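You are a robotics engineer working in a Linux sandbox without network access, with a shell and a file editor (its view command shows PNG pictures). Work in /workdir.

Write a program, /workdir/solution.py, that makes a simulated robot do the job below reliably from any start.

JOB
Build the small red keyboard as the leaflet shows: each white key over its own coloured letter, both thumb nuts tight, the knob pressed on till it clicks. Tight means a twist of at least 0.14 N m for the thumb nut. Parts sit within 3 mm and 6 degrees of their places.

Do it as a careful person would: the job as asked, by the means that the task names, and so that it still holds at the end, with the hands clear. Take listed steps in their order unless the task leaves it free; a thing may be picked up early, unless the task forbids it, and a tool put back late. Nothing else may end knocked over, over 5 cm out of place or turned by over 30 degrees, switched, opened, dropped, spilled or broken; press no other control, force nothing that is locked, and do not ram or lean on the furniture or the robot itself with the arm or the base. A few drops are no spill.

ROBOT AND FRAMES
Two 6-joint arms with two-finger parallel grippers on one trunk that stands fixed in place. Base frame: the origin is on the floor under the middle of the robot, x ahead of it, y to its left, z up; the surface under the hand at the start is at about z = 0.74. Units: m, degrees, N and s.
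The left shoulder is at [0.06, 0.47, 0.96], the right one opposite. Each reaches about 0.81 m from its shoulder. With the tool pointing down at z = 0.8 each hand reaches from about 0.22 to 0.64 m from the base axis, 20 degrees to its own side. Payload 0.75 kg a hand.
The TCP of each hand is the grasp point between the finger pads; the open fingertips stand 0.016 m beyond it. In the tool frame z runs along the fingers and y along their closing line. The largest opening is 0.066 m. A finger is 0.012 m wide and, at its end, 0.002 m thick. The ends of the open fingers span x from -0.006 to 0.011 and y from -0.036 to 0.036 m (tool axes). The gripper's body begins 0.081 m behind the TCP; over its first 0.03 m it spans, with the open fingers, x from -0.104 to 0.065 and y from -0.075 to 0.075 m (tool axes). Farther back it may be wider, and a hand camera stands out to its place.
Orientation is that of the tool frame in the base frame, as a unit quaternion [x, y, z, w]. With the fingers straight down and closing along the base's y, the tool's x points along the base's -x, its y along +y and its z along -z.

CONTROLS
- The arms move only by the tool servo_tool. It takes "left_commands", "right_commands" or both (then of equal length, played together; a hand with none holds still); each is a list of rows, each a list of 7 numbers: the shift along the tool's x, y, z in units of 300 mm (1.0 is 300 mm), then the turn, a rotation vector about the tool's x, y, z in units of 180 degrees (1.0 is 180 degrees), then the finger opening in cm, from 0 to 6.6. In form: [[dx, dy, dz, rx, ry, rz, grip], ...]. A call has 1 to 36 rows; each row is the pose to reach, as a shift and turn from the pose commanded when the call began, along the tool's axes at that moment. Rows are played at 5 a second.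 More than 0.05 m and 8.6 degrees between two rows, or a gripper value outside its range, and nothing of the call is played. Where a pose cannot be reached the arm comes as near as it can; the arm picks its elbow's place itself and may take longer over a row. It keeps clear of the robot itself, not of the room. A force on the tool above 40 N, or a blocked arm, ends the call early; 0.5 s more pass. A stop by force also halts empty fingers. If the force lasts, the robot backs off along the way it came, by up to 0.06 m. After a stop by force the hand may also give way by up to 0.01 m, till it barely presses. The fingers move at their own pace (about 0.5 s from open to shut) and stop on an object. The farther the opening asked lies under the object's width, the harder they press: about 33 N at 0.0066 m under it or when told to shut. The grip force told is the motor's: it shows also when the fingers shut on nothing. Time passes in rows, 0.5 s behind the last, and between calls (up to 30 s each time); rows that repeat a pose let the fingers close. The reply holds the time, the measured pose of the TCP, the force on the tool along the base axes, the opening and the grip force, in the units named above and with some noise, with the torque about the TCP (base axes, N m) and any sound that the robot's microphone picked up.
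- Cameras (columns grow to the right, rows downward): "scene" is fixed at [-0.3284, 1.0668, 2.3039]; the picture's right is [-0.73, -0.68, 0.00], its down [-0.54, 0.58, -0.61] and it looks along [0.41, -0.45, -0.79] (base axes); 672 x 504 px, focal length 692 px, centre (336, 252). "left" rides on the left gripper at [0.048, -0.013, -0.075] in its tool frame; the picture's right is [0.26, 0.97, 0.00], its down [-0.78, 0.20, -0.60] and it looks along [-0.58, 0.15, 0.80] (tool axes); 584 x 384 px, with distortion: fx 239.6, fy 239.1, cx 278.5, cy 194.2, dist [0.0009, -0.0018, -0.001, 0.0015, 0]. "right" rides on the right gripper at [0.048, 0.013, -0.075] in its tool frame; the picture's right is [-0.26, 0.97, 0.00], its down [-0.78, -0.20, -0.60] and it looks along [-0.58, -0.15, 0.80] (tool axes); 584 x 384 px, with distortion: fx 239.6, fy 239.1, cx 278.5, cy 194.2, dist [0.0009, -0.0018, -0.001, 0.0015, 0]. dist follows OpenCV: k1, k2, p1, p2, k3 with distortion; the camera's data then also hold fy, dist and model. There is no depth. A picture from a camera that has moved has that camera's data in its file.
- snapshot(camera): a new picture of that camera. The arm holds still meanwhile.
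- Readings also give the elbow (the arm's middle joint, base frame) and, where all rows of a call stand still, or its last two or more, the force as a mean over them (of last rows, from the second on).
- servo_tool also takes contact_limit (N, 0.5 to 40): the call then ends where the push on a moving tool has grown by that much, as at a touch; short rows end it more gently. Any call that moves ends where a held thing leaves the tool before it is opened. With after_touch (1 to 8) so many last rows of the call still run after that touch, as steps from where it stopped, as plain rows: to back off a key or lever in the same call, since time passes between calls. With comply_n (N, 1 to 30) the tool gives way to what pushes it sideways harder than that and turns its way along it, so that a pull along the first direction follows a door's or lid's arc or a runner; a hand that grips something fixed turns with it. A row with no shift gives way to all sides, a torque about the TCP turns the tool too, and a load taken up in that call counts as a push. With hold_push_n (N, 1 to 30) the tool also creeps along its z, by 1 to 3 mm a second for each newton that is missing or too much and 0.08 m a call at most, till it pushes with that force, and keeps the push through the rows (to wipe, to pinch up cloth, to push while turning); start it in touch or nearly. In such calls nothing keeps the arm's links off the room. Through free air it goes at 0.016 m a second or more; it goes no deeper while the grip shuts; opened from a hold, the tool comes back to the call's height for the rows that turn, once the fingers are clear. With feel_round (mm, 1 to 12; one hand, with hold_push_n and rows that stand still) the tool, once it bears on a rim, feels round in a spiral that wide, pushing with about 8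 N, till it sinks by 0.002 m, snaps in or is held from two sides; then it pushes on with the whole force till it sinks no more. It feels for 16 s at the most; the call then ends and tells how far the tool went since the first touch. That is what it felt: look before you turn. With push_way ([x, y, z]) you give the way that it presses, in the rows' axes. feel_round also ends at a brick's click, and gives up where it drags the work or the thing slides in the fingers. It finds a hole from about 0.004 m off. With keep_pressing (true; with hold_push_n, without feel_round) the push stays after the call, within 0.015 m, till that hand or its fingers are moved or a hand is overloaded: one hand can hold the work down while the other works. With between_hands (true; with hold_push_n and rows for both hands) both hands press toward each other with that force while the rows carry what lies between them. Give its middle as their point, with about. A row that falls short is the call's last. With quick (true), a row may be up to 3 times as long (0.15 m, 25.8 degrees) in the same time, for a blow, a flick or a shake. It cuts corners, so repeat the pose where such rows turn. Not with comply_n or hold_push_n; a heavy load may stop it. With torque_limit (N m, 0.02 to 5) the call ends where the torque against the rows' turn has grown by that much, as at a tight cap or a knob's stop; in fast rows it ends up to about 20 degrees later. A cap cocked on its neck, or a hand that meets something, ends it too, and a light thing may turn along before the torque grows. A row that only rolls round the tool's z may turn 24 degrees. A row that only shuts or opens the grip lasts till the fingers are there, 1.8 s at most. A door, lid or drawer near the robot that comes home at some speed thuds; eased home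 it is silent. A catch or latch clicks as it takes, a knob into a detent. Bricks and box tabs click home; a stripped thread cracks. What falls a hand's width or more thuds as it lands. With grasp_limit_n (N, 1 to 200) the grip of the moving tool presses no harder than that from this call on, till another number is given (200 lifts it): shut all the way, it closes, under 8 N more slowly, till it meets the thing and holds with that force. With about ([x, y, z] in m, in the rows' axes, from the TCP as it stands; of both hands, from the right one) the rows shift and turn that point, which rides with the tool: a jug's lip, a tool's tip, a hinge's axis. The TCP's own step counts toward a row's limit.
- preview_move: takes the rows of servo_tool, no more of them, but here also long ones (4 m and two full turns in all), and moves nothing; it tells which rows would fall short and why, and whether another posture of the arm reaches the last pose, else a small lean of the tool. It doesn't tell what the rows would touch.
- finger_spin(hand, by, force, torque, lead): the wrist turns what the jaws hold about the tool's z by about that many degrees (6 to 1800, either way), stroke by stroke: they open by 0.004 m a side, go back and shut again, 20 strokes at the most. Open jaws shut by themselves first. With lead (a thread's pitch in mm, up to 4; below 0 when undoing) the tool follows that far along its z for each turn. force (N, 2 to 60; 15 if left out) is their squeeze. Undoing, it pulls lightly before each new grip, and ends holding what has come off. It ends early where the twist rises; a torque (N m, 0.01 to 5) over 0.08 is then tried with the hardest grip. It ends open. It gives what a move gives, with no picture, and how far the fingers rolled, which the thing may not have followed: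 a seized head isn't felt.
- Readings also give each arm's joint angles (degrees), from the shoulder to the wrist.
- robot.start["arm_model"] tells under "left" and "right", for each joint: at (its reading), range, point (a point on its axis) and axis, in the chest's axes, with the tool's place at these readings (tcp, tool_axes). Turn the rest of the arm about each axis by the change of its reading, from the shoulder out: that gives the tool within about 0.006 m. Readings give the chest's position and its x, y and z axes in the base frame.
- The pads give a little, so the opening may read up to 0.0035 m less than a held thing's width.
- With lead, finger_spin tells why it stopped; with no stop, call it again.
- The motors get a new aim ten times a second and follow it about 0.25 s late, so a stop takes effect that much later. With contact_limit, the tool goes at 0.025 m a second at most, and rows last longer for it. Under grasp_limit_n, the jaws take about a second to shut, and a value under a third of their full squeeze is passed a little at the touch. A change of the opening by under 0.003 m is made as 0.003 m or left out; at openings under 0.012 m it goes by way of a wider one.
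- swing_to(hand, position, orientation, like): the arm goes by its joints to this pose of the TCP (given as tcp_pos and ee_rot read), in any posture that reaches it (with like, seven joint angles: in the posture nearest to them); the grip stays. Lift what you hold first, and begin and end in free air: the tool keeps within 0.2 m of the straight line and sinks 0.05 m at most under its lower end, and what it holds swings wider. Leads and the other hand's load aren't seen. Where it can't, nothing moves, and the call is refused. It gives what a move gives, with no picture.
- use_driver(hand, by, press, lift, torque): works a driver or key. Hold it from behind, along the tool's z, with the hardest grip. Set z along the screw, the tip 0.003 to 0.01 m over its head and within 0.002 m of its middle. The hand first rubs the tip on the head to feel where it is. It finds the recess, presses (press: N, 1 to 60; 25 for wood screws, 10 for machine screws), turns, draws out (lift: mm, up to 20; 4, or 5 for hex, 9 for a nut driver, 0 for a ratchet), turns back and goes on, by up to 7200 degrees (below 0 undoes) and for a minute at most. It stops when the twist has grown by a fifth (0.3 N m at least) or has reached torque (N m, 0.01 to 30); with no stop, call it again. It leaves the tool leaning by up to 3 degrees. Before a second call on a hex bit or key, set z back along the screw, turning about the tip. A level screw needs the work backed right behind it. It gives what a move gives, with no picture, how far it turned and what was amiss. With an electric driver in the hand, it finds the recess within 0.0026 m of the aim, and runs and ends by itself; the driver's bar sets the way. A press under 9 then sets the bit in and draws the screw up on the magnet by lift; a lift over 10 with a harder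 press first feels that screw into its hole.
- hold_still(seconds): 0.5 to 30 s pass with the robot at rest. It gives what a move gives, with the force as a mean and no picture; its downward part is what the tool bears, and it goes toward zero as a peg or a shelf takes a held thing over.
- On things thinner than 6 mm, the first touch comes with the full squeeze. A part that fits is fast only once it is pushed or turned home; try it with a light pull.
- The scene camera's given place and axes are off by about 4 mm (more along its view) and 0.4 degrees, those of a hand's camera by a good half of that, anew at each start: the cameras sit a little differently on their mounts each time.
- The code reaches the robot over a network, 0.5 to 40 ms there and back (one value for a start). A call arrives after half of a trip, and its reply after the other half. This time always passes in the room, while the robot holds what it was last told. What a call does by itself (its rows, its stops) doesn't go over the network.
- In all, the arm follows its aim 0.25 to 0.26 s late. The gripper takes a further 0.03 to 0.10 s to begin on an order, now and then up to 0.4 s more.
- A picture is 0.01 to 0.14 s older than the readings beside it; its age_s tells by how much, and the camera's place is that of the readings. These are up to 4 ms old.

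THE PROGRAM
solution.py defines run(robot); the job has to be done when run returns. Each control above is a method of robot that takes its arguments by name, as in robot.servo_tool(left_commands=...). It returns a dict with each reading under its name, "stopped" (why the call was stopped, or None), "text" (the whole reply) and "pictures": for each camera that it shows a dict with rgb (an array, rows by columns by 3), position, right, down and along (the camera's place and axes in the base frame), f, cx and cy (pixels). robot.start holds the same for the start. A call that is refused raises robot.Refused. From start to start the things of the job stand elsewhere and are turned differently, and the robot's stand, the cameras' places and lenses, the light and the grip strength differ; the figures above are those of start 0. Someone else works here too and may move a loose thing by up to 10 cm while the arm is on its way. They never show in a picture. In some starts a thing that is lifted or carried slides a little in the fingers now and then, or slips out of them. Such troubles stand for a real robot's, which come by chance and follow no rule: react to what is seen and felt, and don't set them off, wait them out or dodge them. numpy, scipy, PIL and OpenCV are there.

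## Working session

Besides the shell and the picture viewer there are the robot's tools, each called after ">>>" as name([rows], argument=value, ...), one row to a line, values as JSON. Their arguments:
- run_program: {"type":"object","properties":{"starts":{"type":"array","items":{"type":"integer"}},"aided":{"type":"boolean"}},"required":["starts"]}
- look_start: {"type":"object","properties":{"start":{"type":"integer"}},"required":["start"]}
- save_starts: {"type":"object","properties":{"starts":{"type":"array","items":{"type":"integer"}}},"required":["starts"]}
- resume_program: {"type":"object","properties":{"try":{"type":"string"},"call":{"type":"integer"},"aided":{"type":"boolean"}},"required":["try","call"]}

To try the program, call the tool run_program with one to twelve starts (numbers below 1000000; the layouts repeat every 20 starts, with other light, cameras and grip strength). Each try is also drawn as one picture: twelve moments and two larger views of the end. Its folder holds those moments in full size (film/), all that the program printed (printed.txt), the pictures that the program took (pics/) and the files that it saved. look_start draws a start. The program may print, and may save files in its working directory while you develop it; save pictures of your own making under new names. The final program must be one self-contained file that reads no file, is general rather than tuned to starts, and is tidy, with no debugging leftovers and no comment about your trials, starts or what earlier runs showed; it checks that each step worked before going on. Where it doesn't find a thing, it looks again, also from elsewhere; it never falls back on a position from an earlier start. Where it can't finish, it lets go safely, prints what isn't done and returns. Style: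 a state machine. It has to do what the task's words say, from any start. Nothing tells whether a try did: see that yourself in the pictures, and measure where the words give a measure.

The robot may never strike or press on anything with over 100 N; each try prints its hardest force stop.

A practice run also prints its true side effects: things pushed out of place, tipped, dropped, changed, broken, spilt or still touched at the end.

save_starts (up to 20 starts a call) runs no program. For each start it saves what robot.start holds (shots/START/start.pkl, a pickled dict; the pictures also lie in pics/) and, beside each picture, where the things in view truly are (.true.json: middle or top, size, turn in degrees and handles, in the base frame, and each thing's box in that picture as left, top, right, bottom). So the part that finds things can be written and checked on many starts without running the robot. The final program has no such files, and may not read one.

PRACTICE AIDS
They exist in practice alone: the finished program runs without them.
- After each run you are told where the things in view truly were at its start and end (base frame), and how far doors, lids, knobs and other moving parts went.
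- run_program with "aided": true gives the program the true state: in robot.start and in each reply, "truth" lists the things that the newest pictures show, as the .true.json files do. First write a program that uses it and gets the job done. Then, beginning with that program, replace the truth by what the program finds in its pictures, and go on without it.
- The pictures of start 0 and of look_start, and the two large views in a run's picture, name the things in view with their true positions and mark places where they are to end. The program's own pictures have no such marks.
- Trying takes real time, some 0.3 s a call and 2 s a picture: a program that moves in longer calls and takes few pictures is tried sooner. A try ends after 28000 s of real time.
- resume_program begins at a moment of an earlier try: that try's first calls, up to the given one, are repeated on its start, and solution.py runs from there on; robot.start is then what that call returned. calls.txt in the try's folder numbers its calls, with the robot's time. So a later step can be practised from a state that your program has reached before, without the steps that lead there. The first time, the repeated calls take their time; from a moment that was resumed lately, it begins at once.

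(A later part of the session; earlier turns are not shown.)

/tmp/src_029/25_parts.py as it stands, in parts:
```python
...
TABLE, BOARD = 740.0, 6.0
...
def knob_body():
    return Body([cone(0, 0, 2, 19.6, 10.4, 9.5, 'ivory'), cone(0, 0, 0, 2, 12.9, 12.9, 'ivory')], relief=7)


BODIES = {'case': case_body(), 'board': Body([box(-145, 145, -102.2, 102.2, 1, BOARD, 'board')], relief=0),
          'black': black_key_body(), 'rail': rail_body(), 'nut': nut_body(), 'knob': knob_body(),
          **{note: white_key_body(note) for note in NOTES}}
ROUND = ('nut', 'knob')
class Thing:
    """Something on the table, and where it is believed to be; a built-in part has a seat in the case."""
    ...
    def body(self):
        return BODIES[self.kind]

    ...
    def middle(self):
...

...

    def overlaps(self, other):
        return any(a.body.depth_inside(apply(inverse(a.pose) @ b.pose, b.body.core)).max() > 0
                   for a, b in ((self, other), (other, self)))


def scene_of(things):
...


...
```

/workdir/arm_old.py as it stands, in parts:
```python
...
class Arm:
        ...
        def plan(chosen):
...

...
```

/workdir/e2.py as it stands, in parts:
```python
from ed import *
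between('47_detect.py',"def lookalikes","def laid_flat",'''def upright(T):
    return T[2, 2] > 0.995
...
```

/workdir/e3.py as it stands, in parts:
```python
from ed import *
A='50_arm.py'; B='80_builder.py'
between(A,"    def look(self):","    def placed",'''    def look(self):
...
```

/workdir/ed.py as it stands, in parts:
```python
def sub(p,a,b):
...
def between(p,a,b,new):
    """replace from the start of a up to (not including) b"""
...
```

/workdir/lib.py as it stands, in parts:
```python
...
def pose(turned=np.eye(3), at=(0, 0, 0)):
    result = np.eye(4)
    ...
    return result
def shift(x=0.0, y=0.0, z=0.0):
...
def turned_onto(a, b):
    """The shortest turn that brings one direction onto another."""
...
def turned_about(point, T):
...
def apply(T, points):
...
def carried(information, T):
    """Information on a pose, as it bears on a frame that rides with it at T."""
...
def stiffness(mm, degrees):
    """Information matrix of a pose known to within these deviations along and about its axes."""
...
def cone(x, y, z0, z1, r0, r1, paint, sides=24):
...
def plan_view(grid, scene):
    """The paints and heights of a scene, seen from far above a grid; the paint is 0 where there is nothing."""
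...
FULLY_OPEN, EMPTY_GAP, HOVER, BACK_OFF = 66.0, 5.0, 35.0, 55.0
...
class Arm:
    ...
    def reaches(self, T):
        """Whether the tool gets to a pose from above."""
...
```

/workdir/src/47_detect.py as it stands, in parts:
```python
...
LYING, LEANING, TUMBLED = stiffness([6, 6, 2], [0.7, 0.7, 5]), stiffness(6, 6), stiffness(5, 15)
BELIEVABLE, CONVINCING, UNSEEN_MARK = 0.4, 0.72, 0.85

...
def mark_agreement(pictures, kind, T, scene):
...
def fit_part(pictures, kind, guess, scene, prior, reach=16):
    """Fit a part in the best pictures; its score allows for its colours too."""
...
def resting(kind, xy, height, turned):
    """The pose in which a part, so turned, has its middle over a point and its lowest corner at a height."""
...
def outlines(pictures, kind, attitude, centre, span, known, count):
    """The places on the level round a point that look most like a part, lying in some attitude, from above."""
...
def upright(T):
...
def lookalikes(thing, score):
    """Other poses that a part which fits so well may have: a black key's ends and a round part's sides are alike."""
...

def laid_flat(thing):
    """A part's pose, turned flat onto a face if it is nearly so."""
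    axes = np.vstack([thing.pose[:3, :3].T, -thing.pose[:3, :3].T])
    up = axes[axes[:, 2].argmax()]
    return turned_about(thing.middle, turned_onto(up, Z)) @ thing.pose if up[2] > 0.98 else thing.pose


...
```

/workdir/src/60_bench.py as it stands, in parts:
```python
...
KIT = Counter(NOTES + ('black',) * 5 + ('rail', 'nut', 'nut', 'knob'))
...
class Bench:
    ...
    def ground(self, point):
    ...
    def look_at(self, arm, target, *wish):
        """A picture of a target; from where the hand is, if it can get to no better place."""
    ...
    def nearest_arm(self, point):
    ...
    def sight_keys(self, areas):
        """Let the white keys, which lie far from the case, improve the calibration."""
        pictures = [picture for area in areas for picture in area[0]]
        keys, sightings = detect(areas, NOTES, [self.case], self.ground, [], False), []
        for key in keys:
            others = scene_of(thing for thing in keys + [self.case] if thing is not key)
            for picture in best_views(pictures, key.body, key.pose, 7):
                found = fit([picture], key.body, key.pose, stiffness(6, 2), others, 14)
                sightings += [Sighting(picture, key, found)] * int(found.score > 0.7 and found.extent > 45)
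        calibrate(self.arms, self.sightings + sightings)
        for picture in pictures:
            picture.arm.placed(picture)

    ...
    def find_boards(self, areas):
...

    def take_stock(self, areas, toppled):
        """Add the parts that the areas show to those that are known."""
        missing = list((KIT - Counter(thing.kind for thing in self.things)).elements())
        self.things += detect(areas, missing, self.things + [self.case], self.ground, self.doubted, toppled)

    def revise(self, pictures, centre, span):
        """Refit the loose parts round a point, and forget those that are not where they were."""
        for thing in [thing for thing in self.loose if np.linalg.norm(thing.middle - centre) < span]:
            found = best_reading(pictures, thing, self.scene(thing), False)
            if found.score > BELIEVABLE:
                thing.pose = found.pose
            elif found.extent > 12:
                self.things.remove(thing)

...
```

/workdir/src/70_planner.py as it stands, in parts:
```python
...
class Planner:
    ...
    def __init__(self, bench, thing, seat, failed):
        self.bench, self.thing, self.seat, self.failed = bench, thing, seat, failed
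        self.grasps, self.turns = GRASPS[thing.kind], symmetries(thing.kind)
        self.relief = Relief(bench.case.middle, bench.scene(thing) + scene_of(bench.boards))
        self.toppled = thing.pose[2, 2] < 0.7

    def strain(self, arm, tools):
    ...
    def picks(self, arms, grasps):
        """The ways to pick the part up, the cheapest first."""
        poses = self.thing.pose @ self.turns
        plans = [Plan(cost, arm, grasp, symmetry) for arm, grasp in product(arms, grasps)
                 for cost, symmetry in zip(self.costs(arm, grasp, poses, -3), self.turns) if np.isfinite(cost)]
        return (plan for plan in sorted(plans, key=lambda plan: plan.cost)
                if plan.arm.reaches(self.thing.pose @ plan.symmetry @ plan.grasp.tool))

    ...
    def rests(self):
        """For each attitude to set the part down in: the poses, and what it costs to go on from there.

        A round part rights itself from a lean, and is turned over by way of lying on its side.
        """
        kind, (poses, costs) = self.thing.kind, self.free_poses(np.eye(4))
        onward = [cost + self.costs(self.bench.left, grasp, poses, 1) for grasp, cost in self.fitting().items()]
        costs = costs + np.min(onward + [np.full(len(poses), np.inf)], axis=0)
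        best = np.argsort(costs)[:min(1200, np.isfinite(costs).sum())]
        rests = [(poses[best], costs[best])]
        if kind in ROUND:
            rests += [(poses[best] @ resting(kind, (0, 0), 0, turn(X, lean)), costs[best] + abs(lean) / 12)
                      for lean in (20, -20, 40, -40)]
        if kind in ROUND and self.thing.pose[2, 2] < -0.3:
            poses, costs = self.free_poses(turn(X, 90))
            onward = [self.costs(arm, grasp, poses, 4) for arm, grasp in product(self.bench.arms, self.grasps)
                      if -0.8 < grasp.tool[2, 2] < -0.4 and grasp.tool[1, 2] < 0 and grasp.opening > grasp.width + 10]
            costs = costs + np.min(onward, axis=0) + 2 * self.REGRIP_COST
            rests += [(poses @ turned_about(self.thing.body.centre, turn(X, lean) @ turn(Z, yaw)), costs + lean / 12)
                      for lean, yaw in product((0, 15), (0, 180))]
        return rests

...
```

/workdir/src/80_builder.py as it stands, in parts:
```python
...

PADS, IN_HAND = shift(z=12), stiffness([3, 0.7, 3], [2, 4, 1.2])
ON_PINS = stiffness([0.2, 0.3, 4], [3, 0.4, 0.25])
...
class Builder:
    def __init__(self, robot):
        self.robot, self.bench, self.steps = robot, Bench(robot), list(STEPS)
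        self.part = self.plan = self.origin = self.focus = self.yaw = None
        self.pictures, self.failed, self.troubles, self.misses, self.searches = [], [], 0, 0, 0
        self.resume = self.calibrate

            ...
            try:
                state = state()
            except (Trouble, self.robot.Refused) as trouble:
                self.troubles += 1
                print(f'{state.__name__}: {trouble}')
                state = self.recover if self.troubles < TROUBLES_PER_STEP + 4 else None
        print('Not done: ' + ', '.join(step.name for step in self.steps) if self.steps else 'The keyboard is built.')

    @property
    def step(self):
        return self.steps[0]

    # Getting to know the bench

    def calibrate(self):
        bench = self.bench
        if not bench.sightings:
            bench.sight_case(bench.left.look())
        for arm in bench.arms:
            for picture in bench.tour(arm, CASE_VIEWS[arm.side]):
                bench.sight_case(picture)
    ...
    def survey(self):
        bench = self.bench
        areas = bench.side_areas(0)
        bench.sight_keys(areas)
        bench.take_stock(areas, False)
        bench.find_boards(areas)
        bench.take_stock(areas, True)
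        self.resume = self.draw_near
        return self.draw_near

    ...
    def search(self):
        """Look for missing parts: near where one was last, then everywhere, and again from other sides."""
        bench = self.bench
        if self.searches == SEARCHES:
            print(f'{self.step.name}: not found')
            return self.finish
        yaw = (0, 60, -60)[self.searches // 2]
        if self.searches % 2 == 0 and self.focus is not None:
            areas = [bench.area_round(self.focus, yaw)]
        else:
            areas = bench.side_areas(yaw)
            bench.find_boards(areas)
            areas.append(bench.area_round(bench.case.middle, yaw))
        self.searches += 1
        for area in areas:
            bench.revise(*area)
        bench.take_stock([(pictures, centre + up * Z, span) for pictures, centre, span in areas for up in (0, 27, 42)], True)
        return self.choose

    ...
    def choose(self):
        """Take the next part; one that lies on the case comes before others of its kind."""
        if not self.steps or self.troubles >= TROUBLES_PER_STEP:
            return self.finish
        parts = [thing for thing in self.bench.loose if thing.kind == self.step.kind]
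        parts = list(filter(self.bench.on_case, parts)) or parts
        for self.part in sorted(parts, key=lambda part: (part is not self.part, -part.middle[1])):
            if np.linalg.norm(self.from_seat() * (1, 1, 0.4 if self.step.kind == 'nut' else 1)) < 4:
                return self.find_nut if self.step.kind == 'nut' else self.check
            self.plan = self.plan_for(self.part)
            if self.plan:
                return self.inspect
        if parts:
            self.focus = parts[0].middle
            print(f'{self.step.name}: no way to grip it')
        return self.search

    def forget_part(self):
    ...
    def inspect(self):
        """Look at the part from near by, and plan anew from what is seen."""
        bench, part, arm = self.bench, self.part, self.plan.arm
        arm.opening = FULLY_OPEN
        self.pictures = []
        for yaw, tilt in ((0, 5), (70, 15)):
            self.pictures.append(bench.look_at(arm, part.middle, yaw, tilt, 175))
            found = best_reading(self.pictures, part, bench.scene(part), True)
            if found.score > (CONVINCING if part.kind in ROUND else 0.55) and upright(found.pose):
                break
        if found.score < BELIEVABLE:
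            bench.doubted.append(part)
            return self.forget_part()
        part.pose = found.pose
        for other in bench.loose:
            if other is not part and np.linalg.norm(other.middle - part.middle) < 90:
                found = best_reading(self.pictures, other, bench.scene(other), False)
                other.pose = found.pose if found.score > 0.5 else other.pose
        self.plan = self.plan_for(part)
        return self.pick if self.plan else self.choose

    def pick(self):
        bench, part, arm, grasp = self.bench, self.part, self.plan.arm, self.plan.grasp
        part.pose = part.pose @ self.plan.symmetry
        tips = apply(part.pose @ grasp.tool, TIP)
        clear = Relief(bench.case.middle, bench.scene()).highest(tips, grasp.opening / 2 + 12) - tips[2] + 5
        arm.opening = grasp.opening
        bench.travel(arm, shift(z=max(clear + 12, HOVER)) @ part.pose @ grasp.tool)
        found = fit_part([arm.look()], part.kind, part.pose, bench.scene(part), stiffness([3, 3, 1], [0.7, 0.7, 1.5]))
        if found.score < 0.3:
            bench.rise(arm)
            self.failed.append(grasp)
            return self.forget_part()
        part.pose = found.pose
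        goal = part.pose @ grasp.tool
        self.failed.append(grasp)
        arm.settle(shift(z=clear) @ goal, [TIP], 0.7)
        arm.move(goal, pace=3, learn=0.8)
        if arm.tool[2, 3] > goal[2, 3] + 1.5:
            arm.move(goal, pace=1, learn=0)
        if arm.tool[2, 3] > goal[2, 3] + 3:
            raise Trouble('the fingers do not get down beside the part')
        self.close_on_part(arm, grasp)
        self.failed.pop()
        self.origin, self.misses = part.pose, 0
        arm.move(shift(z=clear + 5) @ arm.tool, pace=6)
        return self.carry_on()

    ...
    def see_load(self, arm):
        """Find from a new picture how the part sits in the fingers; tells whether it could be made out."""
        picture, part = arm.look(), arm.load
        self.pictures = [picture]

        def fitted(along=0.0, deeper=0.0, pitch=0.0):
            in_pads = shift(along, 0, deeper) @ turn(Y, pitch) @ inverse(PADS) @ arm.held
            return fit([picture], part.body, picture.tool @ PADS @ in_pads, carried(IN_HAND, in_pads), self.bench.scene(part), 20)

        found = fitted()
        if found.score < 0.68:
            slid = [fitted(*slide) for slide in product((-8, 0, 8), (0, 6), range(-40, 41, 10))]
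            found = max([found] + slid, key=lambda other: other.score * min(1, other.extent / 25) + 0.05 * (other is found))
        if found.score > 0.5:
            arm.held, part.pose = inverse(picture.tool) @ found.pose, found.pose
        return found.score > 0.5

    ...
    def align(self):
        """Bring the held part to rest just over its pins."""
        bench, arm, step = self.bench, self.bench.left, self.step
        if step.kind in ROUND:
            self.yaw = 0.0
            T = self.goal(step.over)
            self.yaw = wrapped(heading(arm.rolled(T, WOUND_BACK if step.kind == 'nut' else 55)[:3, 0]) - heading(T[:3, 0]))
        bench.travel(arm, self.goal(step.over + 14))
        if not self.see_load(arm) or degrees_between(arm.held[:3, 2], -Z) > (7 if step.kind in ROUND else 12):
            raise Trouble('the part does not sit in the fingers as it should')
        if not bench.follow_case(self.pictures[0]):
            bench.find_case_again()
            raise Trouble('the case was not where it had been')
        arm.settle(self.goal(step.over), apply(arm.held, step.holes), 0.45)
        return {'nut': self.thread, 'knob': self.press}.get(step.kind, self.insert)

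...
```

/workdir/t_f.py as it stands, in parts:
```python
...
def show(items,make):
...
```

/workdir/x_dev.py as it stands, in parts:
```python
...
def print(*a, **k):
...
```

```bash
cd /workdir; cat > show.sh <<'E'
#!/bin/bash
# show.sh RUN from to : dev.txt lines between two call numbers
awk -v a=$2 -v b=$3 '{n=-1} /^[0-9]+ /{n=$1} /^!!! /{n=$2} n>=0{c=n} c>=a&&c<=b' runs/$1/dev.txt | cut -c1-190
E
chmod +x show.sh; ./show.sh 032_start169 350 380; echo; ./show.sh 032_start179 500 665; echo; ./show.sh 032_start174 244 270;  echo; ./show.sh 032_start178 183 210
```

```text
351 CHOOSE white key C'
    plan C' [514.5  11.3 755. ] tilt 1 left cost 6.6 tips [ 0.  3. 16.] pitch 30 open 36 rest [408.9  35.7 746. ] tilt 0
351 INSPECT
    [356] seen 0.84/172 [ 0.3  0.6  2.   0.6 -1.6  0.1]
    plan C' [514.   11.4 756.9] tilt 1 right cost 6.7 tips [ 0.  3. 16.] pitch 30 open 36 rest [408.9   5.7 746. ] tilt 0
356 PICK
    [362] hover 0.83/144 [0.6 2.4 1.  0.3 2.1 0.1]
    settle 3 calls 0.75
!!! 365 pick: a pose is out of reach
365 RECOVER
366 CHOOSE white key C'
    plan C' [511.6  12.3 758. ] tilt 1 left cost 6.8 tips [  0. -30.  16.] pitch 30 open 36 rest [398.9  36.1 746. ] tilt 0
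366 INSPECT
    [372] seen 0.83/180 [-0.7 -2.7 -1.2 -0.6 -1.2 -0.2]
    plan C' [514.3  11.4 756.7] tilt 0 left cost 6.9 tips [ 0.  3. 16.] pitch 30 open 36 rest [358.9  95.7 746. ] tilt 0
372 PICK
    [378] hover 0.84/211 [ 1.1  0.5 -0.7 -0.1  0.1 -0. ]
    settle 4 calls 0.73
    gap 21.2 at [ 2.3  1.5 -0.6 -0.4  0.1 -0.3]

508 INSERT
    off seat [1.5 4.4]
!!! 509 insert: the part has not found its way in
509 RECOVER
510 ALIGN
    [514] see_load 0.73/68 [-0.3  0.7  0.   1.2  0.6 -0.1]
    held True [-0.7 -0.1 -1.4 -1.3  3.1 -0.9]
    [514] follow_case 0.79/530 [-0.1  0.2  0.2 -0.1  0.1 -0. ]
    settle 2 calls 0.15
516 INSERT
    off seat [1.4 1.5]
    [520] see_load 0.75/58 [-0.2  1.5  2.5  4.   0.9 -0.1]
    held True [-1.5  0.2  0.5 -0.4  7.1 -0.9]
    off seat [ 4.3 14.8]
!!! 520 insert: the part has not gone onto its pins
520 RECOVER
521 ALIGN
    [525] see_load 0.70/60 [-0.7  0.3 -0.4  0.5  1.5 -0.3]
    held True [-1.5  0.2  0.   1.1  7.7 -1.2]
    [525] follow_case 0.79/506 [-0.2 -0.1  0.1 -0.1  0.1  0. ]
    settle 3 calls 0.23
528 INSERT
    off seat [0.7 0.3]
    [532] see_load 0.78/58 [ 0.1 -0.   0.4  0.2 -0.1  0. ]
    held True [-1.6  0.3  0.4  1.   7.8 -1.2]
    off seat [0.7 1.4]
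534 CHECK
    [538] follow_case 0.70/735 [ 0.9  0.3 -0.2  0.1  0.1 -0.3]
    [538] seen_in_seat 0.61/83 [ 0.  -0.2  0.1 -0.4 -0.2  0.2]
    off seat [0.2 0.3]
    off seat [0.2 0.3]
538 CHOOSE black key 3
    plan black [420.4 487.6 750. ] tilt 5 left cost 0.3 tips [ 0.  -8.  16.5] pitch 0 open 25 
538 INSPECT
    [542] seen 0.76/83 [-4.7  0.3 10.9 -1.  -3.1 -0.3]
    plan black [420.9 492.2 761.3] tilt 2 left cost 0.1 tips [ 0.  -8.  16.5] pitch 0 open 25 
542 PICK
    [546] hover 0.72/97 [ 0.1 -0.5  0.3  0.6  0.  -0. ]
    settle 2 calls 0.19
    gap 11.1 at [ 0.2 -0.6 -0.1  0.1  0.  -0.3]
551 ALIGN
    [556] see_load 0.73/77 [ 1.1 -0.1 -0.1  0.9 -2.1 -0.5]
    held True [-0.4 -0.2 -0.4 -2.1  0.9 -0.5]
    [556] follow_case 0.73/484 [-0.4 -0.2  0.5 -0.   0.   0.4]
    settle 5 calls 0.27
561 INSERT
    off seat [1.2 1.5]
    [565] see_load 0.75/59 [-0.6  1.9  2.7  6.3  1.9 -0.4]
    held True [-1.9  0.2  1.5 -0.3  7.3 -0.8]
    off seat [0.6 5.5]
!!! 565 insert: the part has not gone onto its pins
565 RECOVER
566 ALIGN
    [570] see_load 0.77/61 [-0.7  0.7 -0.9  0.1  1.1 -0.1]
    held True [-1.3  0.1  0.6  0.8  7.4 -0.8]
    [570] follow_case 0.76/523 [-0.   0.   0.2  0.   0.   0. ]
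    settle 3 calls 0.31
573 INSERT
    off seat [1. 0.]
    [577] see_load 0.77/59 [ 0.4 -0.1  0.2 -0.1 -0.7 -0.1]
    held True [-1.3  0.1  0.7  0.2  7.3 -0.9]
    off seat [0.3 0.3]
579 CHECK
    [583] follow_case 0.67/1010 [-0.3  0.   0.5  0.   0.1 -0.1]
    [583] seen_in_seat 0.69/81 [-0.  -0.5 -0.1  1.8 -0.2  0.3]
    off seat [0.5 0.9]
    off seat [0.5 0.9]
583 CHOOSE black key 4
    no plan black [423.4  47.6 744.7]
    plan black [ 472.4 -158.6  762.5] tilt 1 right cost 4.0 tips [ 0.  -8.  16.5] pitch 0 open 25 rest [352.5 -20.2 746. ] tilt 0
583 INSPECT
    [586] seen 0.68/146 [-2.5  5.4 -9.6 11.   3.  -1.3]
    [589] seen 0.58/221 [-1.9  0.5 -1.6  0.3  2.5 -1. ]
    plan black [ 473.3 -157.6  760.9] tilt 2 right cost 4.1 tips [ 0.  -8.  16.5] pitch 0 open 25 rest [352.5 -20.2 746. ] tilt 0
589 PICK
    [593] hover 0.31/99 [ 0.5 -0.6  2.3 -0.8 -0.6  0.7]
    settle 1 calls 0.51
    gap 11.5 at [ 0.3  1.8  2.9 -0.2 -0.3 -0.2]
597 SET_DOWN
    [604] see_load 0.72/102 [ 0.7  1.2  1.   1.  -1.7 -0. ]
    held True [-0.5  0.1  3.7  1.7 -1.  -0. ]
608 CHOOSE black key 4
    plan black [352.5 -20.  761.5] tilt 0 left cost 0.0 tips [ 0.  -8.  16.5] pitch 0 open 25 
608 INSPECT
    [613] seen 0.68/86 [-2.8  1.3 -0.9  0.1  0.3 -0.3]
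    plan black [355.2 -21.3 760.7] tilt 0 left cost 0.0 tips [ 0.  -8.  16.5] pitch 0 open 25 
613 PICK
    [617] hover 0.75/100 [-0.   0.1 -0.2  0.2  0.2  0.1]
    settle 2 calls 0.39
    gap 11.1 at [-0.1  0.  -0.2  0.3 -0.1  0.2]
622 ALIGN
    [627] see_load 0.70/77 [ 0.7 -0.1 -0.4  1.  -1.1 -0.5]
    held True [-0.9 -0.  -0.8 -1.1  1.  -0.5]
    [627] follow_case 0.71/500 [ 0.2 -0.2  0.4 -0.   0.1  0. ]
    settle 2 calls 0.30
629 INSERT
    off seat [1.8 4.4]
!!! 630 insert: the part has not found its way in
630 RECOVER
631 ALIGN
    [635] see_load 0.72/73 [-0.1  0.6  0.   1.4  0.5 -0.3]
    held True [-1.1  0.1 -0.9 -0.7  2.4 -0.9]
    [635] follow_case 0.76/480 [ 0.6  0.3  0.4 -0.   0.  -0. ]
    settle 3 calls 0.30
638 INSERT
    off seat [1.3 1. ]
    [642] see_load 0.71/71 [ 0.5 -0.4  0.9 -1.  -0.6 -0. ]
    held True [-0.9  0.2  0.  -1.2  1.4 -0.9]
    off seat [1.1 0.9]
644 CHECK
    [648] follow_case 0.70/1082 [-0.6  0.1  0.4  0.   0.1 -0. ]
    [648] seen_in_seat 0.65/85 [-0.  -0.2  0.1  0.5 -0.3  0.2]
    off seat [0.3 0.4]
    off seat [0.3 0.4]
648 CHOOSE black key 5
    no plan black [423.4  47.6 744.7]
!!! 648 black key 5: no way to grip it
648 SEARCH
    forgot []
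    stock 17 []
658 CHOOSE black key 5
    plan black [424.2  51.7 758.7] tilt 3 left cost 0.2 tips [ 0.  -8.  16.5] pitch 0 open 25 
658 INSPECT
    [661] seen 0.78/80 [ 0.8 -0.3  0.2 -1.6 -2.   0.5]
    plan black [424.3  51.4 758.8] tilt 1 left cost 0.1 tips [ 0.  -8.  16.5] pitch 0 open 25 
661 PICK
    [665] hover 0.81/88 [-0.1  0.6 -0.   1.2  0.2 -0.1]
    settle 4 calls 0.17
    gap 11.1 at [0.2 0.3 0.  0.2 0.  0. ]

246 ALIGN
    [251] see_load 0.80/119 [ 0.4 -0.1 -0.2  0.4 -0.8  0.5]
    held True [ 1.7  0.2 -0.6 -0.8  0.4  0.5]
    [251] follow_case 0.79/592 [ 0.3 -0.1 -0.2 -0.   0.1  0.1]
    settle 1 calls 0.45
252 INSERT
    off seat [0.6 0.4]
    [256] see_load 0.83/111 [-0.   0.5  1.1  1.8  0.4 -0.1]
    held True [ 1.2  0.3 -0.5 -0.5  2.2  0.4]
    off seat [0.7 4.6]
!!! 256 insert: the part has not gone onto its pins
256 RECOVER
257 ALIGN
    [261] see_load 0.80/121 [ 0.  -0.   0.1 -0.1 -0.1  0. ]
    held True [ 1.2  0.3 -0.4 -0.6  2.2  0.4]
    [261] follow_case 0.80/586 [ 0.1 -0.  -0.1  0.   0.1  0. ]
    settle 2 calls 0.18
263 INSERT
    off seat [ 0.7 -0.3]
    [267] see_load 0.84/109 [ 0.   0.  -0.   0.   0.2 -0. ]
    held True [ 1.2  0.3 -0.4 -0.4  2.2  0.4]
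    off seat [ 0.4 -0.6]
269 CHECK
    [273] follow_case 0.74/757 [-0.5  0.3  0.2 -0.1  0.1 -0.1]
    [273] seen_in_seat 0.86/99 [-0.  -0.   0.1 -0.3  0.   0.1]
    off seat [0.1 0.3]
    off seat [0.1 0.3]

184 ALIGN
    [189] see_load 0.82/148 [ 0.2  0.  -0.3  0.  -0.1  0.2]
    held True [ 0.4  0.2  0.3 -0.1  0.   0.2]
    [189] follow_case 0.77/450 [-0.3  0.4  1.2  0.   0.1  0.2]
    settle 3 calls 0.20
192 INSERT
    off seat [0.2 0.4]
    [196] see_load 0.82/150 [-0.1  0.6  1.8  2.7  0.1  0. ]
    held True [-0.3  0.2  0.6  0.1  2.7  0.2]
    off seat [0.7 3.9]
!!! 196 insert: the part has not gone onto its pins
196 RECOVER
197 ALIGN
    [201] see_load 0.82/150 [ 0.1 -0.   0.  -0.1 -0.1 -0. ]
    held True [-0.3  0.2  0.7 -0.   2.6  0.2]
    [201] follow_case 0.79/505 [ 0.1 -0.1  1.4  0.   0.1  0.1]
    settle 5 calls 0.24
206 INSERT
    off seat [0.7 0.6]
    [210] see_load 0.83/149 [-0.1 -0.  -0.   0.   0.1  0. ]
    held True [-0.3  0.3  0.7  0.1  2.7  0.2]
    off seat [0.3 0.3]
```

```bash
cd /workdir; export OMP_NUM_THREADS=1 OPENBLAS_NUM_THREADS=1; cp -r src src_032; cat > e1.py <<'E'
from ed import *
f='25_parts.py'
sub(f,"cone(0, 0, 2, 19.6, 10.4, 9.5, 'ivory'), cone(0, 0, 0, 2, 12.9, 12.9, 'ivory')","cone(0, 0, 2.6, 19.8, 10.2, 9.3, 'ivory'), cone(0, 0, 0, 1.6, 12, 13, 'ivory')")
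sub(f,'''    def overlaps(self''','''    @property
    def bottom(self):
        return apply(self.pose, self.body.corners)[:, 2].min()

    def overlaps(self''')
f='47_detect.py'
between(f,'def laid_flat(thing)',None,'''def sunk(thing, ground):
    """How far a part seems to be under the table, or under the board that it lies flat on."""
    return (ground(thing.middle) if np.abs(thing.pose[2, :3]).max() > 0.993 else TABLE) - thing.bottom


def laid_flat(thing, ground):
    """A part's pose, turned flat onto a face if it is nearly so, and not under the ground."""
    axes = np.vstack([thing.pose[:3, :3].T, -thing.pose[:3, :3].T])
    up = axes[axes[:, 2].argmax()]
    T = turned_about(thing.middle, turned_onto(up, Z)) @ thing.pose if up[2] > 0.98 else thing.pose
    return shift(z=max(0.0, sunk(Thing(thing.kind, T), ground) - 2)) @ T


def best_reading(pictures, thing, scene, ground, doubting):
    """A part's best fit near its pose; simpler readings are preferred."""
    def worth(found):
        return found.score + 0.08 * (thing.kind in ROUND and upright(found.pose))

    def fitted(T, prior):
        found = fit_part(pictures, thing.kind, T, scene, prior)
        found.score *= np.clip(1.5 - sunk(Thing(thing.kind, found.pose), ground) / 12, 0, 1)
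        if prior is LYING and found.score > 0.2:
            leaning = fitted(found.pose, LEANING)
            return leaning if worth(leaning) > worth(found) + 0.04 else found
        return found

    best = fitted(laid_flat(thing, ground), LYING)
    return max([best] + [fitted(*other) for other in (lookalikes(thing, best.score) if doubting else [])], key=worth)


def wider_reading(pictures, thing, scene, ground):
    """A part's best fit up to a centimetre or two from its pose."""
    starts = [Thing(thing.kind, shift(x, y) @ thing.pose) for x, y in product((-10, 0, 10), repeat=2)]
    return max((best_reading(pictures, start, scene, ground, thing.kind == 'black') for start in starts),
               key=lambda found: found.score)


def suspects(areas, kinds, known, ground, toppled):
    """Where in some areas (pictures, centre, span) parts of some kinds may lie beside the known things; each with its score."""
    scene, options = scene_of(known), []
    rear = next(thing for thing in known if thing.kind == 'case').middle[0] + 165
    for kind, (pictures, centre, span) in product(dict.fromkeys(kinds), areas):
        for attitude in ATTITUDES if toppled and kind not in ROUND else ATTITUDES[:1]:
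            for rough in outlines(pictures, kind, attitude, centre, span, known, 6 + 2 * kinds.count(kind)):
                under = plan_view(apply(rough.pose, rough.body.core)[None], scene)[1]
                height = max(ground(rough.middle), np.sort(under[0])[int(0.7 * under.size)])
                rough.pose = resting(kind, rough.middle[:2], height, pose(rough.pose))
                if (abs(height - centre[2]) < 19 and rough.middle[0] < rear
                        and mark_agreement(pictures, kind, rough.pose, scene) > 0.4):
                    options.append((best_reading(pictures, rough, scene, ground, toppled or kind == 'black'), kind, pictures))
    scored = []
    for rank, (found, kind, pictures) in enumerate(sorted(options, key=lambda option: -option[0].score)):
        if rank < len(kinds) + 6 and 0.1 < found.score < 0.55:
            found = max(found, wider_reading(pictures, Thing(kind, found.pose), scene, ground), key=lambda one: one.score)
        scored.append((found.score, Thing(kind, found.pose)))
    return sorted(scored, key=lambda option: -option[0])


def detect(areas, wanted, known, ground):
    """The parts, of some kinds, that plainly lie upright in some areas."""
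    found = []
    for paint in ('ivory', 'walnut', 'brass', 'ebony'):
        kinds = [kind for kind in wanted if BODIES[kind].paint == paint]
        for score, thing in suspects(areas, kinds, known + found, ground, False):
            if score > PLAIN and thing.kind in kinds and not any(map(thing.overlaps, known + found)):
                kinds.remove(thing.kind)
                found.append(thing)
    return found


''')
sub(f,'BELIEVABLE, CONVINCING, UNSEEN_MARK = 0.4, 0.72, 0.85','FAINT, BELIEVABLE, PLAIN, CONVINCING, UNSEEN_MARK = 0.2, 0.4, 0.53, 0.72, 0.85')
f='60_bench.py'
sub(f,'self.ground, [], False), []','self.ground), []')
between(f,'    def take_stock(self','    def revise','''    def missing(self):
        return list((KIT - Counter(thing.kind for thing in self.things)).elements())

    def take_stock(self, areas):
        self.things += detect(areas, self.missing(), self.things + [self.case], self.ground)

    def examine(self, arm, part, distance):
        """Pictures of a part from near by, and what they make of it."""
        arm.opening, pictures = FULLY_OPEN, []
        for yaw, tilt in ((0, 5), (70, 15)):
            pictures.append(self.look_at(arm, part.middle, yaw, tilt, distance))
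            found = best_reading(pictures, part, self.scene(part), self.ground, True)
            if found.score > (CONVINCING if part.kind in ROUND else 0.55) and upright(found.pose):
                break
        return pictures, found

    def look_closer(self, areas):
        """Examine what may be the missing parts, however they lie, and take the most convincing for each."""
        for kind in self.missing():
            known, examined = self.things + [self.case], []
            options = suspects(areas, [kind], known, self.ground, True)
            for score, suspect in sorted(options, key=lambda option: 0.1 * sum(map(option[1].overlaps, self.doubted)) - option[0]):
                if score < FAINT or any(map(suspect.overlaps, known + [thing for _, thing in examined])):
                    continue
                found = self.examine(self.nearest_arm(suspect.middle), suspect, 200)[1]
                self.doubted += [suspect] * int(found.score < PLAIN)
                examined.append((found.score, Thing(kind, found.pose)))
                if found.score > PLAIN or len(examined) == 4:
                    break
            score, best = max(examined, key=lambda option: option[0], default=(0, None))
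            self.things += [best] * int(score > BELIEVABLE)

''')
sub(f,'best_reading(pictures, thing, self.scene(thing), False)','best_reading(pictures, thing, self.scene(thing), self.ground, False)')
f='70_planner.py'
sub(f,"        self.toppled = thing.pose[2, 2] < 0.7\n","        self.pose = shift(z=max(0.0, sunk(thing, bench.ground) - 1)) @ thing.pose\n        self.toppled = thing.pose[2, 2] < 0.7\n")
sub(f,"poses = self.thing.pose @ self.turns","poses = self.pose @ self.turns")
sub(f,"plan.arm.reaches(self.thing.pose @ plan","plan.arm.reaches(self.pose @ plan")
sub(f,"and self.thing.pose[2, 2] < -0.3","and self.pose[2, 2] < -0.3")
f='80_builder.py'
sub(f,'''        bench.take_stock(areas, False)
        bench.find_boards(areas)
        bench.take_stock(areas, True)
''','''        bench.take_stock(areas)
        bench.find_boards(areas)
        bench.look_closer(areas)
''')
sub(f,'''bench.take_stock([(pictures, centre + up * Z, span) for pictures, centre, span in areas for up in (0, 27, 42)], True)''','''bench.look_closer([(pictures, centre + up * Z, span) for pictures, centre, span in areas for up in (0, 27, 42)])''')
sub(f,'''        if parts:
            self.focus = parts[0].middle
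            print(f'{self.step.name}: no way to grip it')
        return self.search
''','''        if not parts:
            return self.search
        print(f'{self.step.name}: no way to grip it')
        return self.forget_part()
''')
between(f,'''        bench, part, arm = self.bench, self.part, self.plan.arm
        arm.opening = FULLY_OPEN''','        if found.score < BELIEVABLE','''        bench, part = self.bench, self.part
        pictures, found = bench.examine(self.plan.arm, part, 175)
''')
sub(f,'best_reading(self.pictures, other, bench.scene(other), False)','best_reading(pictures, other, bench.scene(other), bench.ground, False)')
sub(f,"self.origin, self.misses = part.pose, 0\n","self.origin, self.misses, self.searches = part.pose, 0, 0\n")
sub(f,"PADS, IN_HAND = shift(z=12), stiffness([3, 0.7, 3], [2, 4, 1.2])","PADS = shift(z=12)")
sub(f,"        self.pictures = [picture]\n","        self.picture, leeway = picture, stiffness([3, 0.7, 3], [2, 1 if part.kind == 'knob' else 4, 1.2])\n")
sub(f,"carried(IN_HAND, in_pads)","carried(leeway, in_pads)")
sub(f,"self.pictures[0]","self.picture")
sub(f,"""self.focus = self.yaw = None
        self.pictures, self.failed, self.troubles, self.misses, self.searches = [], [], 0, 0, 0""","""self.focus = self.yaw = self.picture = None
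        self.failed, self.troubles, self.misses, self.searches = [], 0, 0, 0""")
E
python e1.py; grep -n "pictures" src/80_builder.py; grep -n "take_stock\|best_reading\|c.pictures" x_dev.py
```

```text
113:        bench.look_closer([(pictures, centre + up * Z, span) for pictures, centre, span in areas for up in (0, 27, 42)])
150:        pictures, found = bench.examine(self.plan.arm, part, 175)
157:                found = best_reading(pictures, other, bench.scene(other), bench.ground, False)
42:            share_module(); c = copy.copy(b); c.pictures = None; c.bench = copy.copy(b.bench); c.resume = b.resume.__name__
64:wrap(None, 'best_reading', after=note_reading)
68:wrap(Bench, 'take_stock', lambda B, *a: list(B.things), lambda m, r, B, *a: log('    stock', len(B.things), [(t.kind, t.middle.round().astype(int).tolist(), int(degrees_between(t.pose[:3, 2], Z))) for t in B.things if t not in m]))
```

```bash
cd /workdir && ls && wc -l src/*.py x_dev.py && cat x_dev.py && cat mkd.sh ed.py
```

```text
arm0.py
arm_old.py
ba.py
base0.py
cache
cal0.py
casefit.pkl
casefit2.pkl
dev.py
e1.py
e2.py
e3.py
ed.py
fing0.py
frame.pkl
keyfit.pkl
kin0.py
lay.py
lib.py
mk.sh
mkd.sh
mont.py
o2.py
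o3.py
ortho.py
pics
rec.py
runs
sfm.py
sfm_obs.pkl
sfm_res.pkl
sh.py
shots
show.sh
sight.pkl
solution.py
src
src_032
start0
t_a.py
t_b.py
t_b2.py
t_b3.py
t_b4.py
t_bk.py
t_board.py
t_built.py
t_c.py
t_cache.py
t_cal.py
t_cal2.py
t_cal3.py
t_cal4.py
t_cal5.py
t_cal6.py
t_case.py
t_case2.py
t_ck.py
t_cl.py
t_cm.py
t_col.py
t_crop.py
t_dd.py
t_dd2.py
t_det.py
t_drift.py
t_ease.py
t_exp.py
t_f.py
t_f2.py
t_far.py
t_find.py
t_flip.py
t_held.py
t_hi.py
t_ho.py
t_hole.py
t_id.py
t_ins.py
t_keys.py
t_lag.py
t_m2.py
t_m3.py
t_mos.py
t_n.py
t_n2.py
t_nd.py
t_nu.py
t_p8.py
t_plan.py
t_plan2.py
t_r.py
t_r2.py
t_rc.py
t_rc2.py
t_rc3.py
t_ref.py
t_res.py
t_rl.py
t_rough.py
t_sd.py
t_seat.py
t_show.py
t_st.py
t_th.py
t_tq.py
t_tr.py
t_ud.py
t_v.py
t_v2.py
t_v3.py
t_v4.py
t_win.py
t_win2.py
up.py
v
x_common.py
x_dev.py
x_exp.py
x_fine.py
x_id.py
x_keys.py
x_nut1.py
x_nut2.py
x_nut3.py
x_nut4.py
x_survey.py
   109 src/10_geometry.py
   125 src/20_shapes.py
    98 src/25_parts.py
   179 src/40_vision.py
   108 src/45_search.py
   195 src/47_detect.py
   259 src/50_arm.py
    45 src/55_calibration.py
   232 src/60_bench.py
   239 src/70_planner.py
   448 src/80_builder.py
    89 x_dev.py
  2126 total
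# development harness: logs, light records of pictures, saved states
import pickle, time, traceback, sys, types, copy, functools, os
np.set_printoptions(precision=1, suppress=True, linewidth=170)
RESUME = RESUME_PATH
ONLY = ONLY_KINDS
class Dev: n = 0; state = ''; looks = []; out = open('dev.txt', 'w'); builder = None; calls = []
def log(*a): print(*a, file=Dev.out, flush=True)
def tw(T): t = to_twist(T); return np.r_[t[:3], np.degrees(t[3:])]
class Recorder:
    def __init__(s, robot): s.robot, s.start, s.Refused = robot, robot.start, robot.Refused
    def __getattr__(s, name):
        if name.startswith('__'): raise AttributeError(name)
        def call(**kw):
            t = time.time(); r = getattr(s.robot, name)(**kw); Dev.n += 1
            Dev.calls.append((Dev.n, Dev.state, name, kw, {k: v for k, v in r.items() if k not in ('pictures', 'text')}, time.time() - t))
            if r.get('heard') or r.get('stopped'): log('      [%d]' % Dev.n, r.get('heard', ''), (r.get('stopped') or '')[:130])
            return r
        return call
    def __reduce__(s): return (str, ('robot',))
def share_module():
    mod = types.ModuleType(__name__); mod.__dict__.update(globals()); sys.modules[__name__] = mod
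def _get(s): d = dict(s.__dict__); d['rgb'] = s.rgb.astype('u1'); return d
def _set(s, d): s.__dict__.update(d); s.rgb = d['rgb'].astype('f4')
Picture.__getstate__, Picture.__setstate__ = _get, _set
def wrap(cls, name, before=None, after=None):
    f = getattr(cls, name) if cls else globals()[name]
    @functools.wraps(f)
    def g(*a, **k):
        m = before(*a, **k) if before else None
        r = f(*a, **k)
        if after: after(m, r, *a, **k)
        return r
    setattr(cls, name, g) if cls else globals().__setitem__(name, g)
def note_look(m, p, arm):
    B = Dev.builder.bench
    Dev.looks.append(dict(n=Dev.n, state=Dev.state, side=arm.side, camera=p.camera, tool=p.tool, gap=arm.gap, case=B.case.pose, things=[(t.kind, t.pose, t.seat is not None) for t in B.things], part=Dev.builder.part and (Dev.builder.part.kind, Dev.builder.part.pose)))
wrap(Arm, 'look', after=note_look)
def enter(name):
    def before(b):
        Dev.state = name
        if name in ('choose', 'draw_near', 'search', 'survey', 'recover', 'run_down', 'tighten', 'thread', 'press', 'finish', 'align', 'find_nut'):
            share_module(); c = copy.copy(b); c.pictures = None; c.bench = copy.copy(b.bench); c.resume = b.resume.__name__
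            if name != 'survey': c.bench.sightings = []
            pickle.dump((c, name), open(f'state_{Dev.n}.pkl', 'wb'))
        log('%d %s%s' % (Dev.n, name.upper(), ' ' + b.step.name if name == 'choose' and b.steps else ''))
    return before
for _n in [n for n in 'calibrate survey draw_near search choose inspect pick hand_over set_down align insert check press thread find_nut run_down tighten recover give_up finish review regrip'.split() if hasattr(Builder, n)]: wrap(Builder, _n, enter(_n))
def note_plan(m, pl, b, part):
    if pl is None: return log('    no plan', part.kind, part.middle)
    log('    plan', part.kind, part.middle, 'tilt %.0f' % degrees_between(part.pose[:3, 2], Z), pl.arm.side, 'cost %.1f' % pl.cost, 'tips', apply(pl.grasp.tool, TIP), 'pitch %.0f' % degrees_between(pl.grasp.tool[:3, 2], -Z), 'open %.0f' % pl.grasp.opening, '' if pl.rest is None else 'rest %s tilt %.0f' % (pl.rest[:3, 3], degrees_between(pl.rest[:3, 2], Z)))
wrap(Builder, 'plan_for', after=note_plan)
wrap(Arm, 'settle', lambda *a: Dev.n, lambda m, r, arm, T, g, tol: log('    settle %d calls %.2f' % (Dev.n - m, arm.off(T, g))))
wrap(Arm, 'grip', after=lambda m, r, arm, o, **k: o == 0 and Dev.state == 'pick' and log('    gap %.1f' % arm.gap, 'at', tw(inverse(Dev.builder.part.pose @ Dev.builder.plan.grasp.tool) @ arm.tool)))
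def note_fit(m, f, pictures, body, guess, *a, **k):
    who = sys._getframe(2).f_code.co_name
    who = 'see_load' if who == 'fitted' and sys._getframe(3).f_code.co_name == 'see_load' and 'found' not in sys._getframe(3).f_locals else who
    if who in ('see_load', 'follow_case', 'seen_in_seat', 'hand_over'): log('    [%d] %s %.2f/%d' % (Dev.n, who, f.score, f.extent), tw(inverse(guess) @ f.pose))
wrap(None, 'fit', after=note_fit)
def note_part(m, f, pictures, kind, guess, *a, **k):
    if sys._getframe(2).f_code.co_name == 'pick': log('    [%d] hover %.2f/%d' % (Dev.n, f.score, f.extent), tw(inverse(guess) @ f.pose))
wrap(None, 'fit_part', after=note_part)
def note_reading(m, f, pictures, thing, scene, doubting):
    if sys._getframe(2).f_code.co_name == 'inspect' and doubting: log('    [%d] seen %.2f/%d' % (Dev.n, f.score, f.extent), tw(inverse(thing.pose) @ f.pose))
wrap(None, 'best_reading', after=note_reading)
wrap(Builder, 'see_load', after=lambda m, r, b, arm: log('    held', r, tw(inverse(b.plan.grasp.tool) @ inverse(arm.held))))
wrap(Builder, 'off_seat', after=lambda m, r, *a: log('    off seat', np.array(r)))
wrap(Builder, 'stroke', None, lambda m, r, b, *a: log('    [%d] stroke' % Dev.n, np.array(a), 'turned %.0f' % (a[0] - np.degrees(b.bench.left.joints[5])), r, 'tips', apply(inverse(b.bench.case.pose @ b.step.seat) @ b.bench.left.tool, TIP)))
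wrap(Bench, 'take_stock', lambda B, *a: list(B.things), lambda m, r, B, *a: log('    stock', len(B.things), [(t.kind, t.middle.round().astype(int).tolist(), int(degrees_between(t.pose[:3, 2], Z))) for t in B.things if t not in m]))
wrap(Bench, 'revise', lambda B, *a: list(B.things), lambda m, r, B, *a: log('    forgot', [t.kind for t in m if t not in B.things]))
wrap(Bench, 'sight_keys', after=lambda m, r, B, *a: log('    offsets', [np.degrees(x.offsets) for x in B.arms], len(B.sightings)))
_print = print
def print(*a, **k):
    if 'file' not in k: _print('!!!', Dev.n, *a, file=Dev.out, flush=True)
    else: _print(*a, **k)
def run(robot):
    rec = Recorder(robot); t = time.time(); c = time.process_time()
    try:
        if RESUME:
            share_module(); b, name = pickle.load(open('/workdir/runs/' + RESUME, 'rb')); Dev.n = int(RESUME.split('_')[-1][:-4])
            b.robot = rec; b.resume = getattr(b, b.resume); b.steps = [s for s in STEPS if s.name in [q.name for q in b.steps]]; b.failed = []; b.__dict__.setdefault('misses', 0)
            for a in b.bench.arms: a.robot = rec; a.read(robot.start)
            b.calibrate = getattr(b, name)
        else:
            b = Builder(rec); b.steps = [s for s in b.steps if ONLY is None or s.kind in ONLY]
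        Dev.builder = b; b.run()
    except BaseException: log(traceback.format_exc()); _print(traceback.format_exc()[-500:])
    finally:
        pickle.dump(Dev.looks, open('looks.pkl', 'wb')); pickle.dump(Dev.calls, open('calls.pkl', 'wb'))
        _print('sim %.0f' % Dev.calls[-1][4].get('time_s', 0), 'calls', Dev.n, 'real %.0f cpu %.0f' % (time.time() - t, time.process_time() - c), 'left', len(b.steps), 'troubles', open('dev.txt').read().count('!!!') - 1)
#!/bin/bash
# development build; optional argument: a saved state to resume from; ONLY="'rail','nut'" limits the steps
cd /workdir; R=None; [ -n "$1" ] && R="'$1'"; O=None; [ -n "$ONLY" ] && O="($ONLY,)"; (cat src/[0-9]*.py; sed "s#RESUME_PATH#$R#; s#ONLY_KINDS#$O#" x_dev.py) > solution.py; python -c "import ast;ast.parse(open('solution.py').read())"; python -m pyflakes solution.py 2>/dev/null | head
def sub(p,a,b):
    p='/workdir/'+(p if p.startswith('x_') else 'src/'+p); s=open(p).read(); assert s.count(a)==1,(p,a,s.count(a)); open(p,'w').write(s.replace(a,b))
def between(p,a,b,new):
    """replace from the start of a up to (not including) b"""
    p='/workdir/'+(p if p.startswith('x_') else 'src/'+p); s=open(p).read(); assert s.count(a)==1,(p,a,s.count(a)); i=s.index(a); j=s.index(b,i+1) if b else len(s); open(p,'w').write(s[:i]+new+s[j:])
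```

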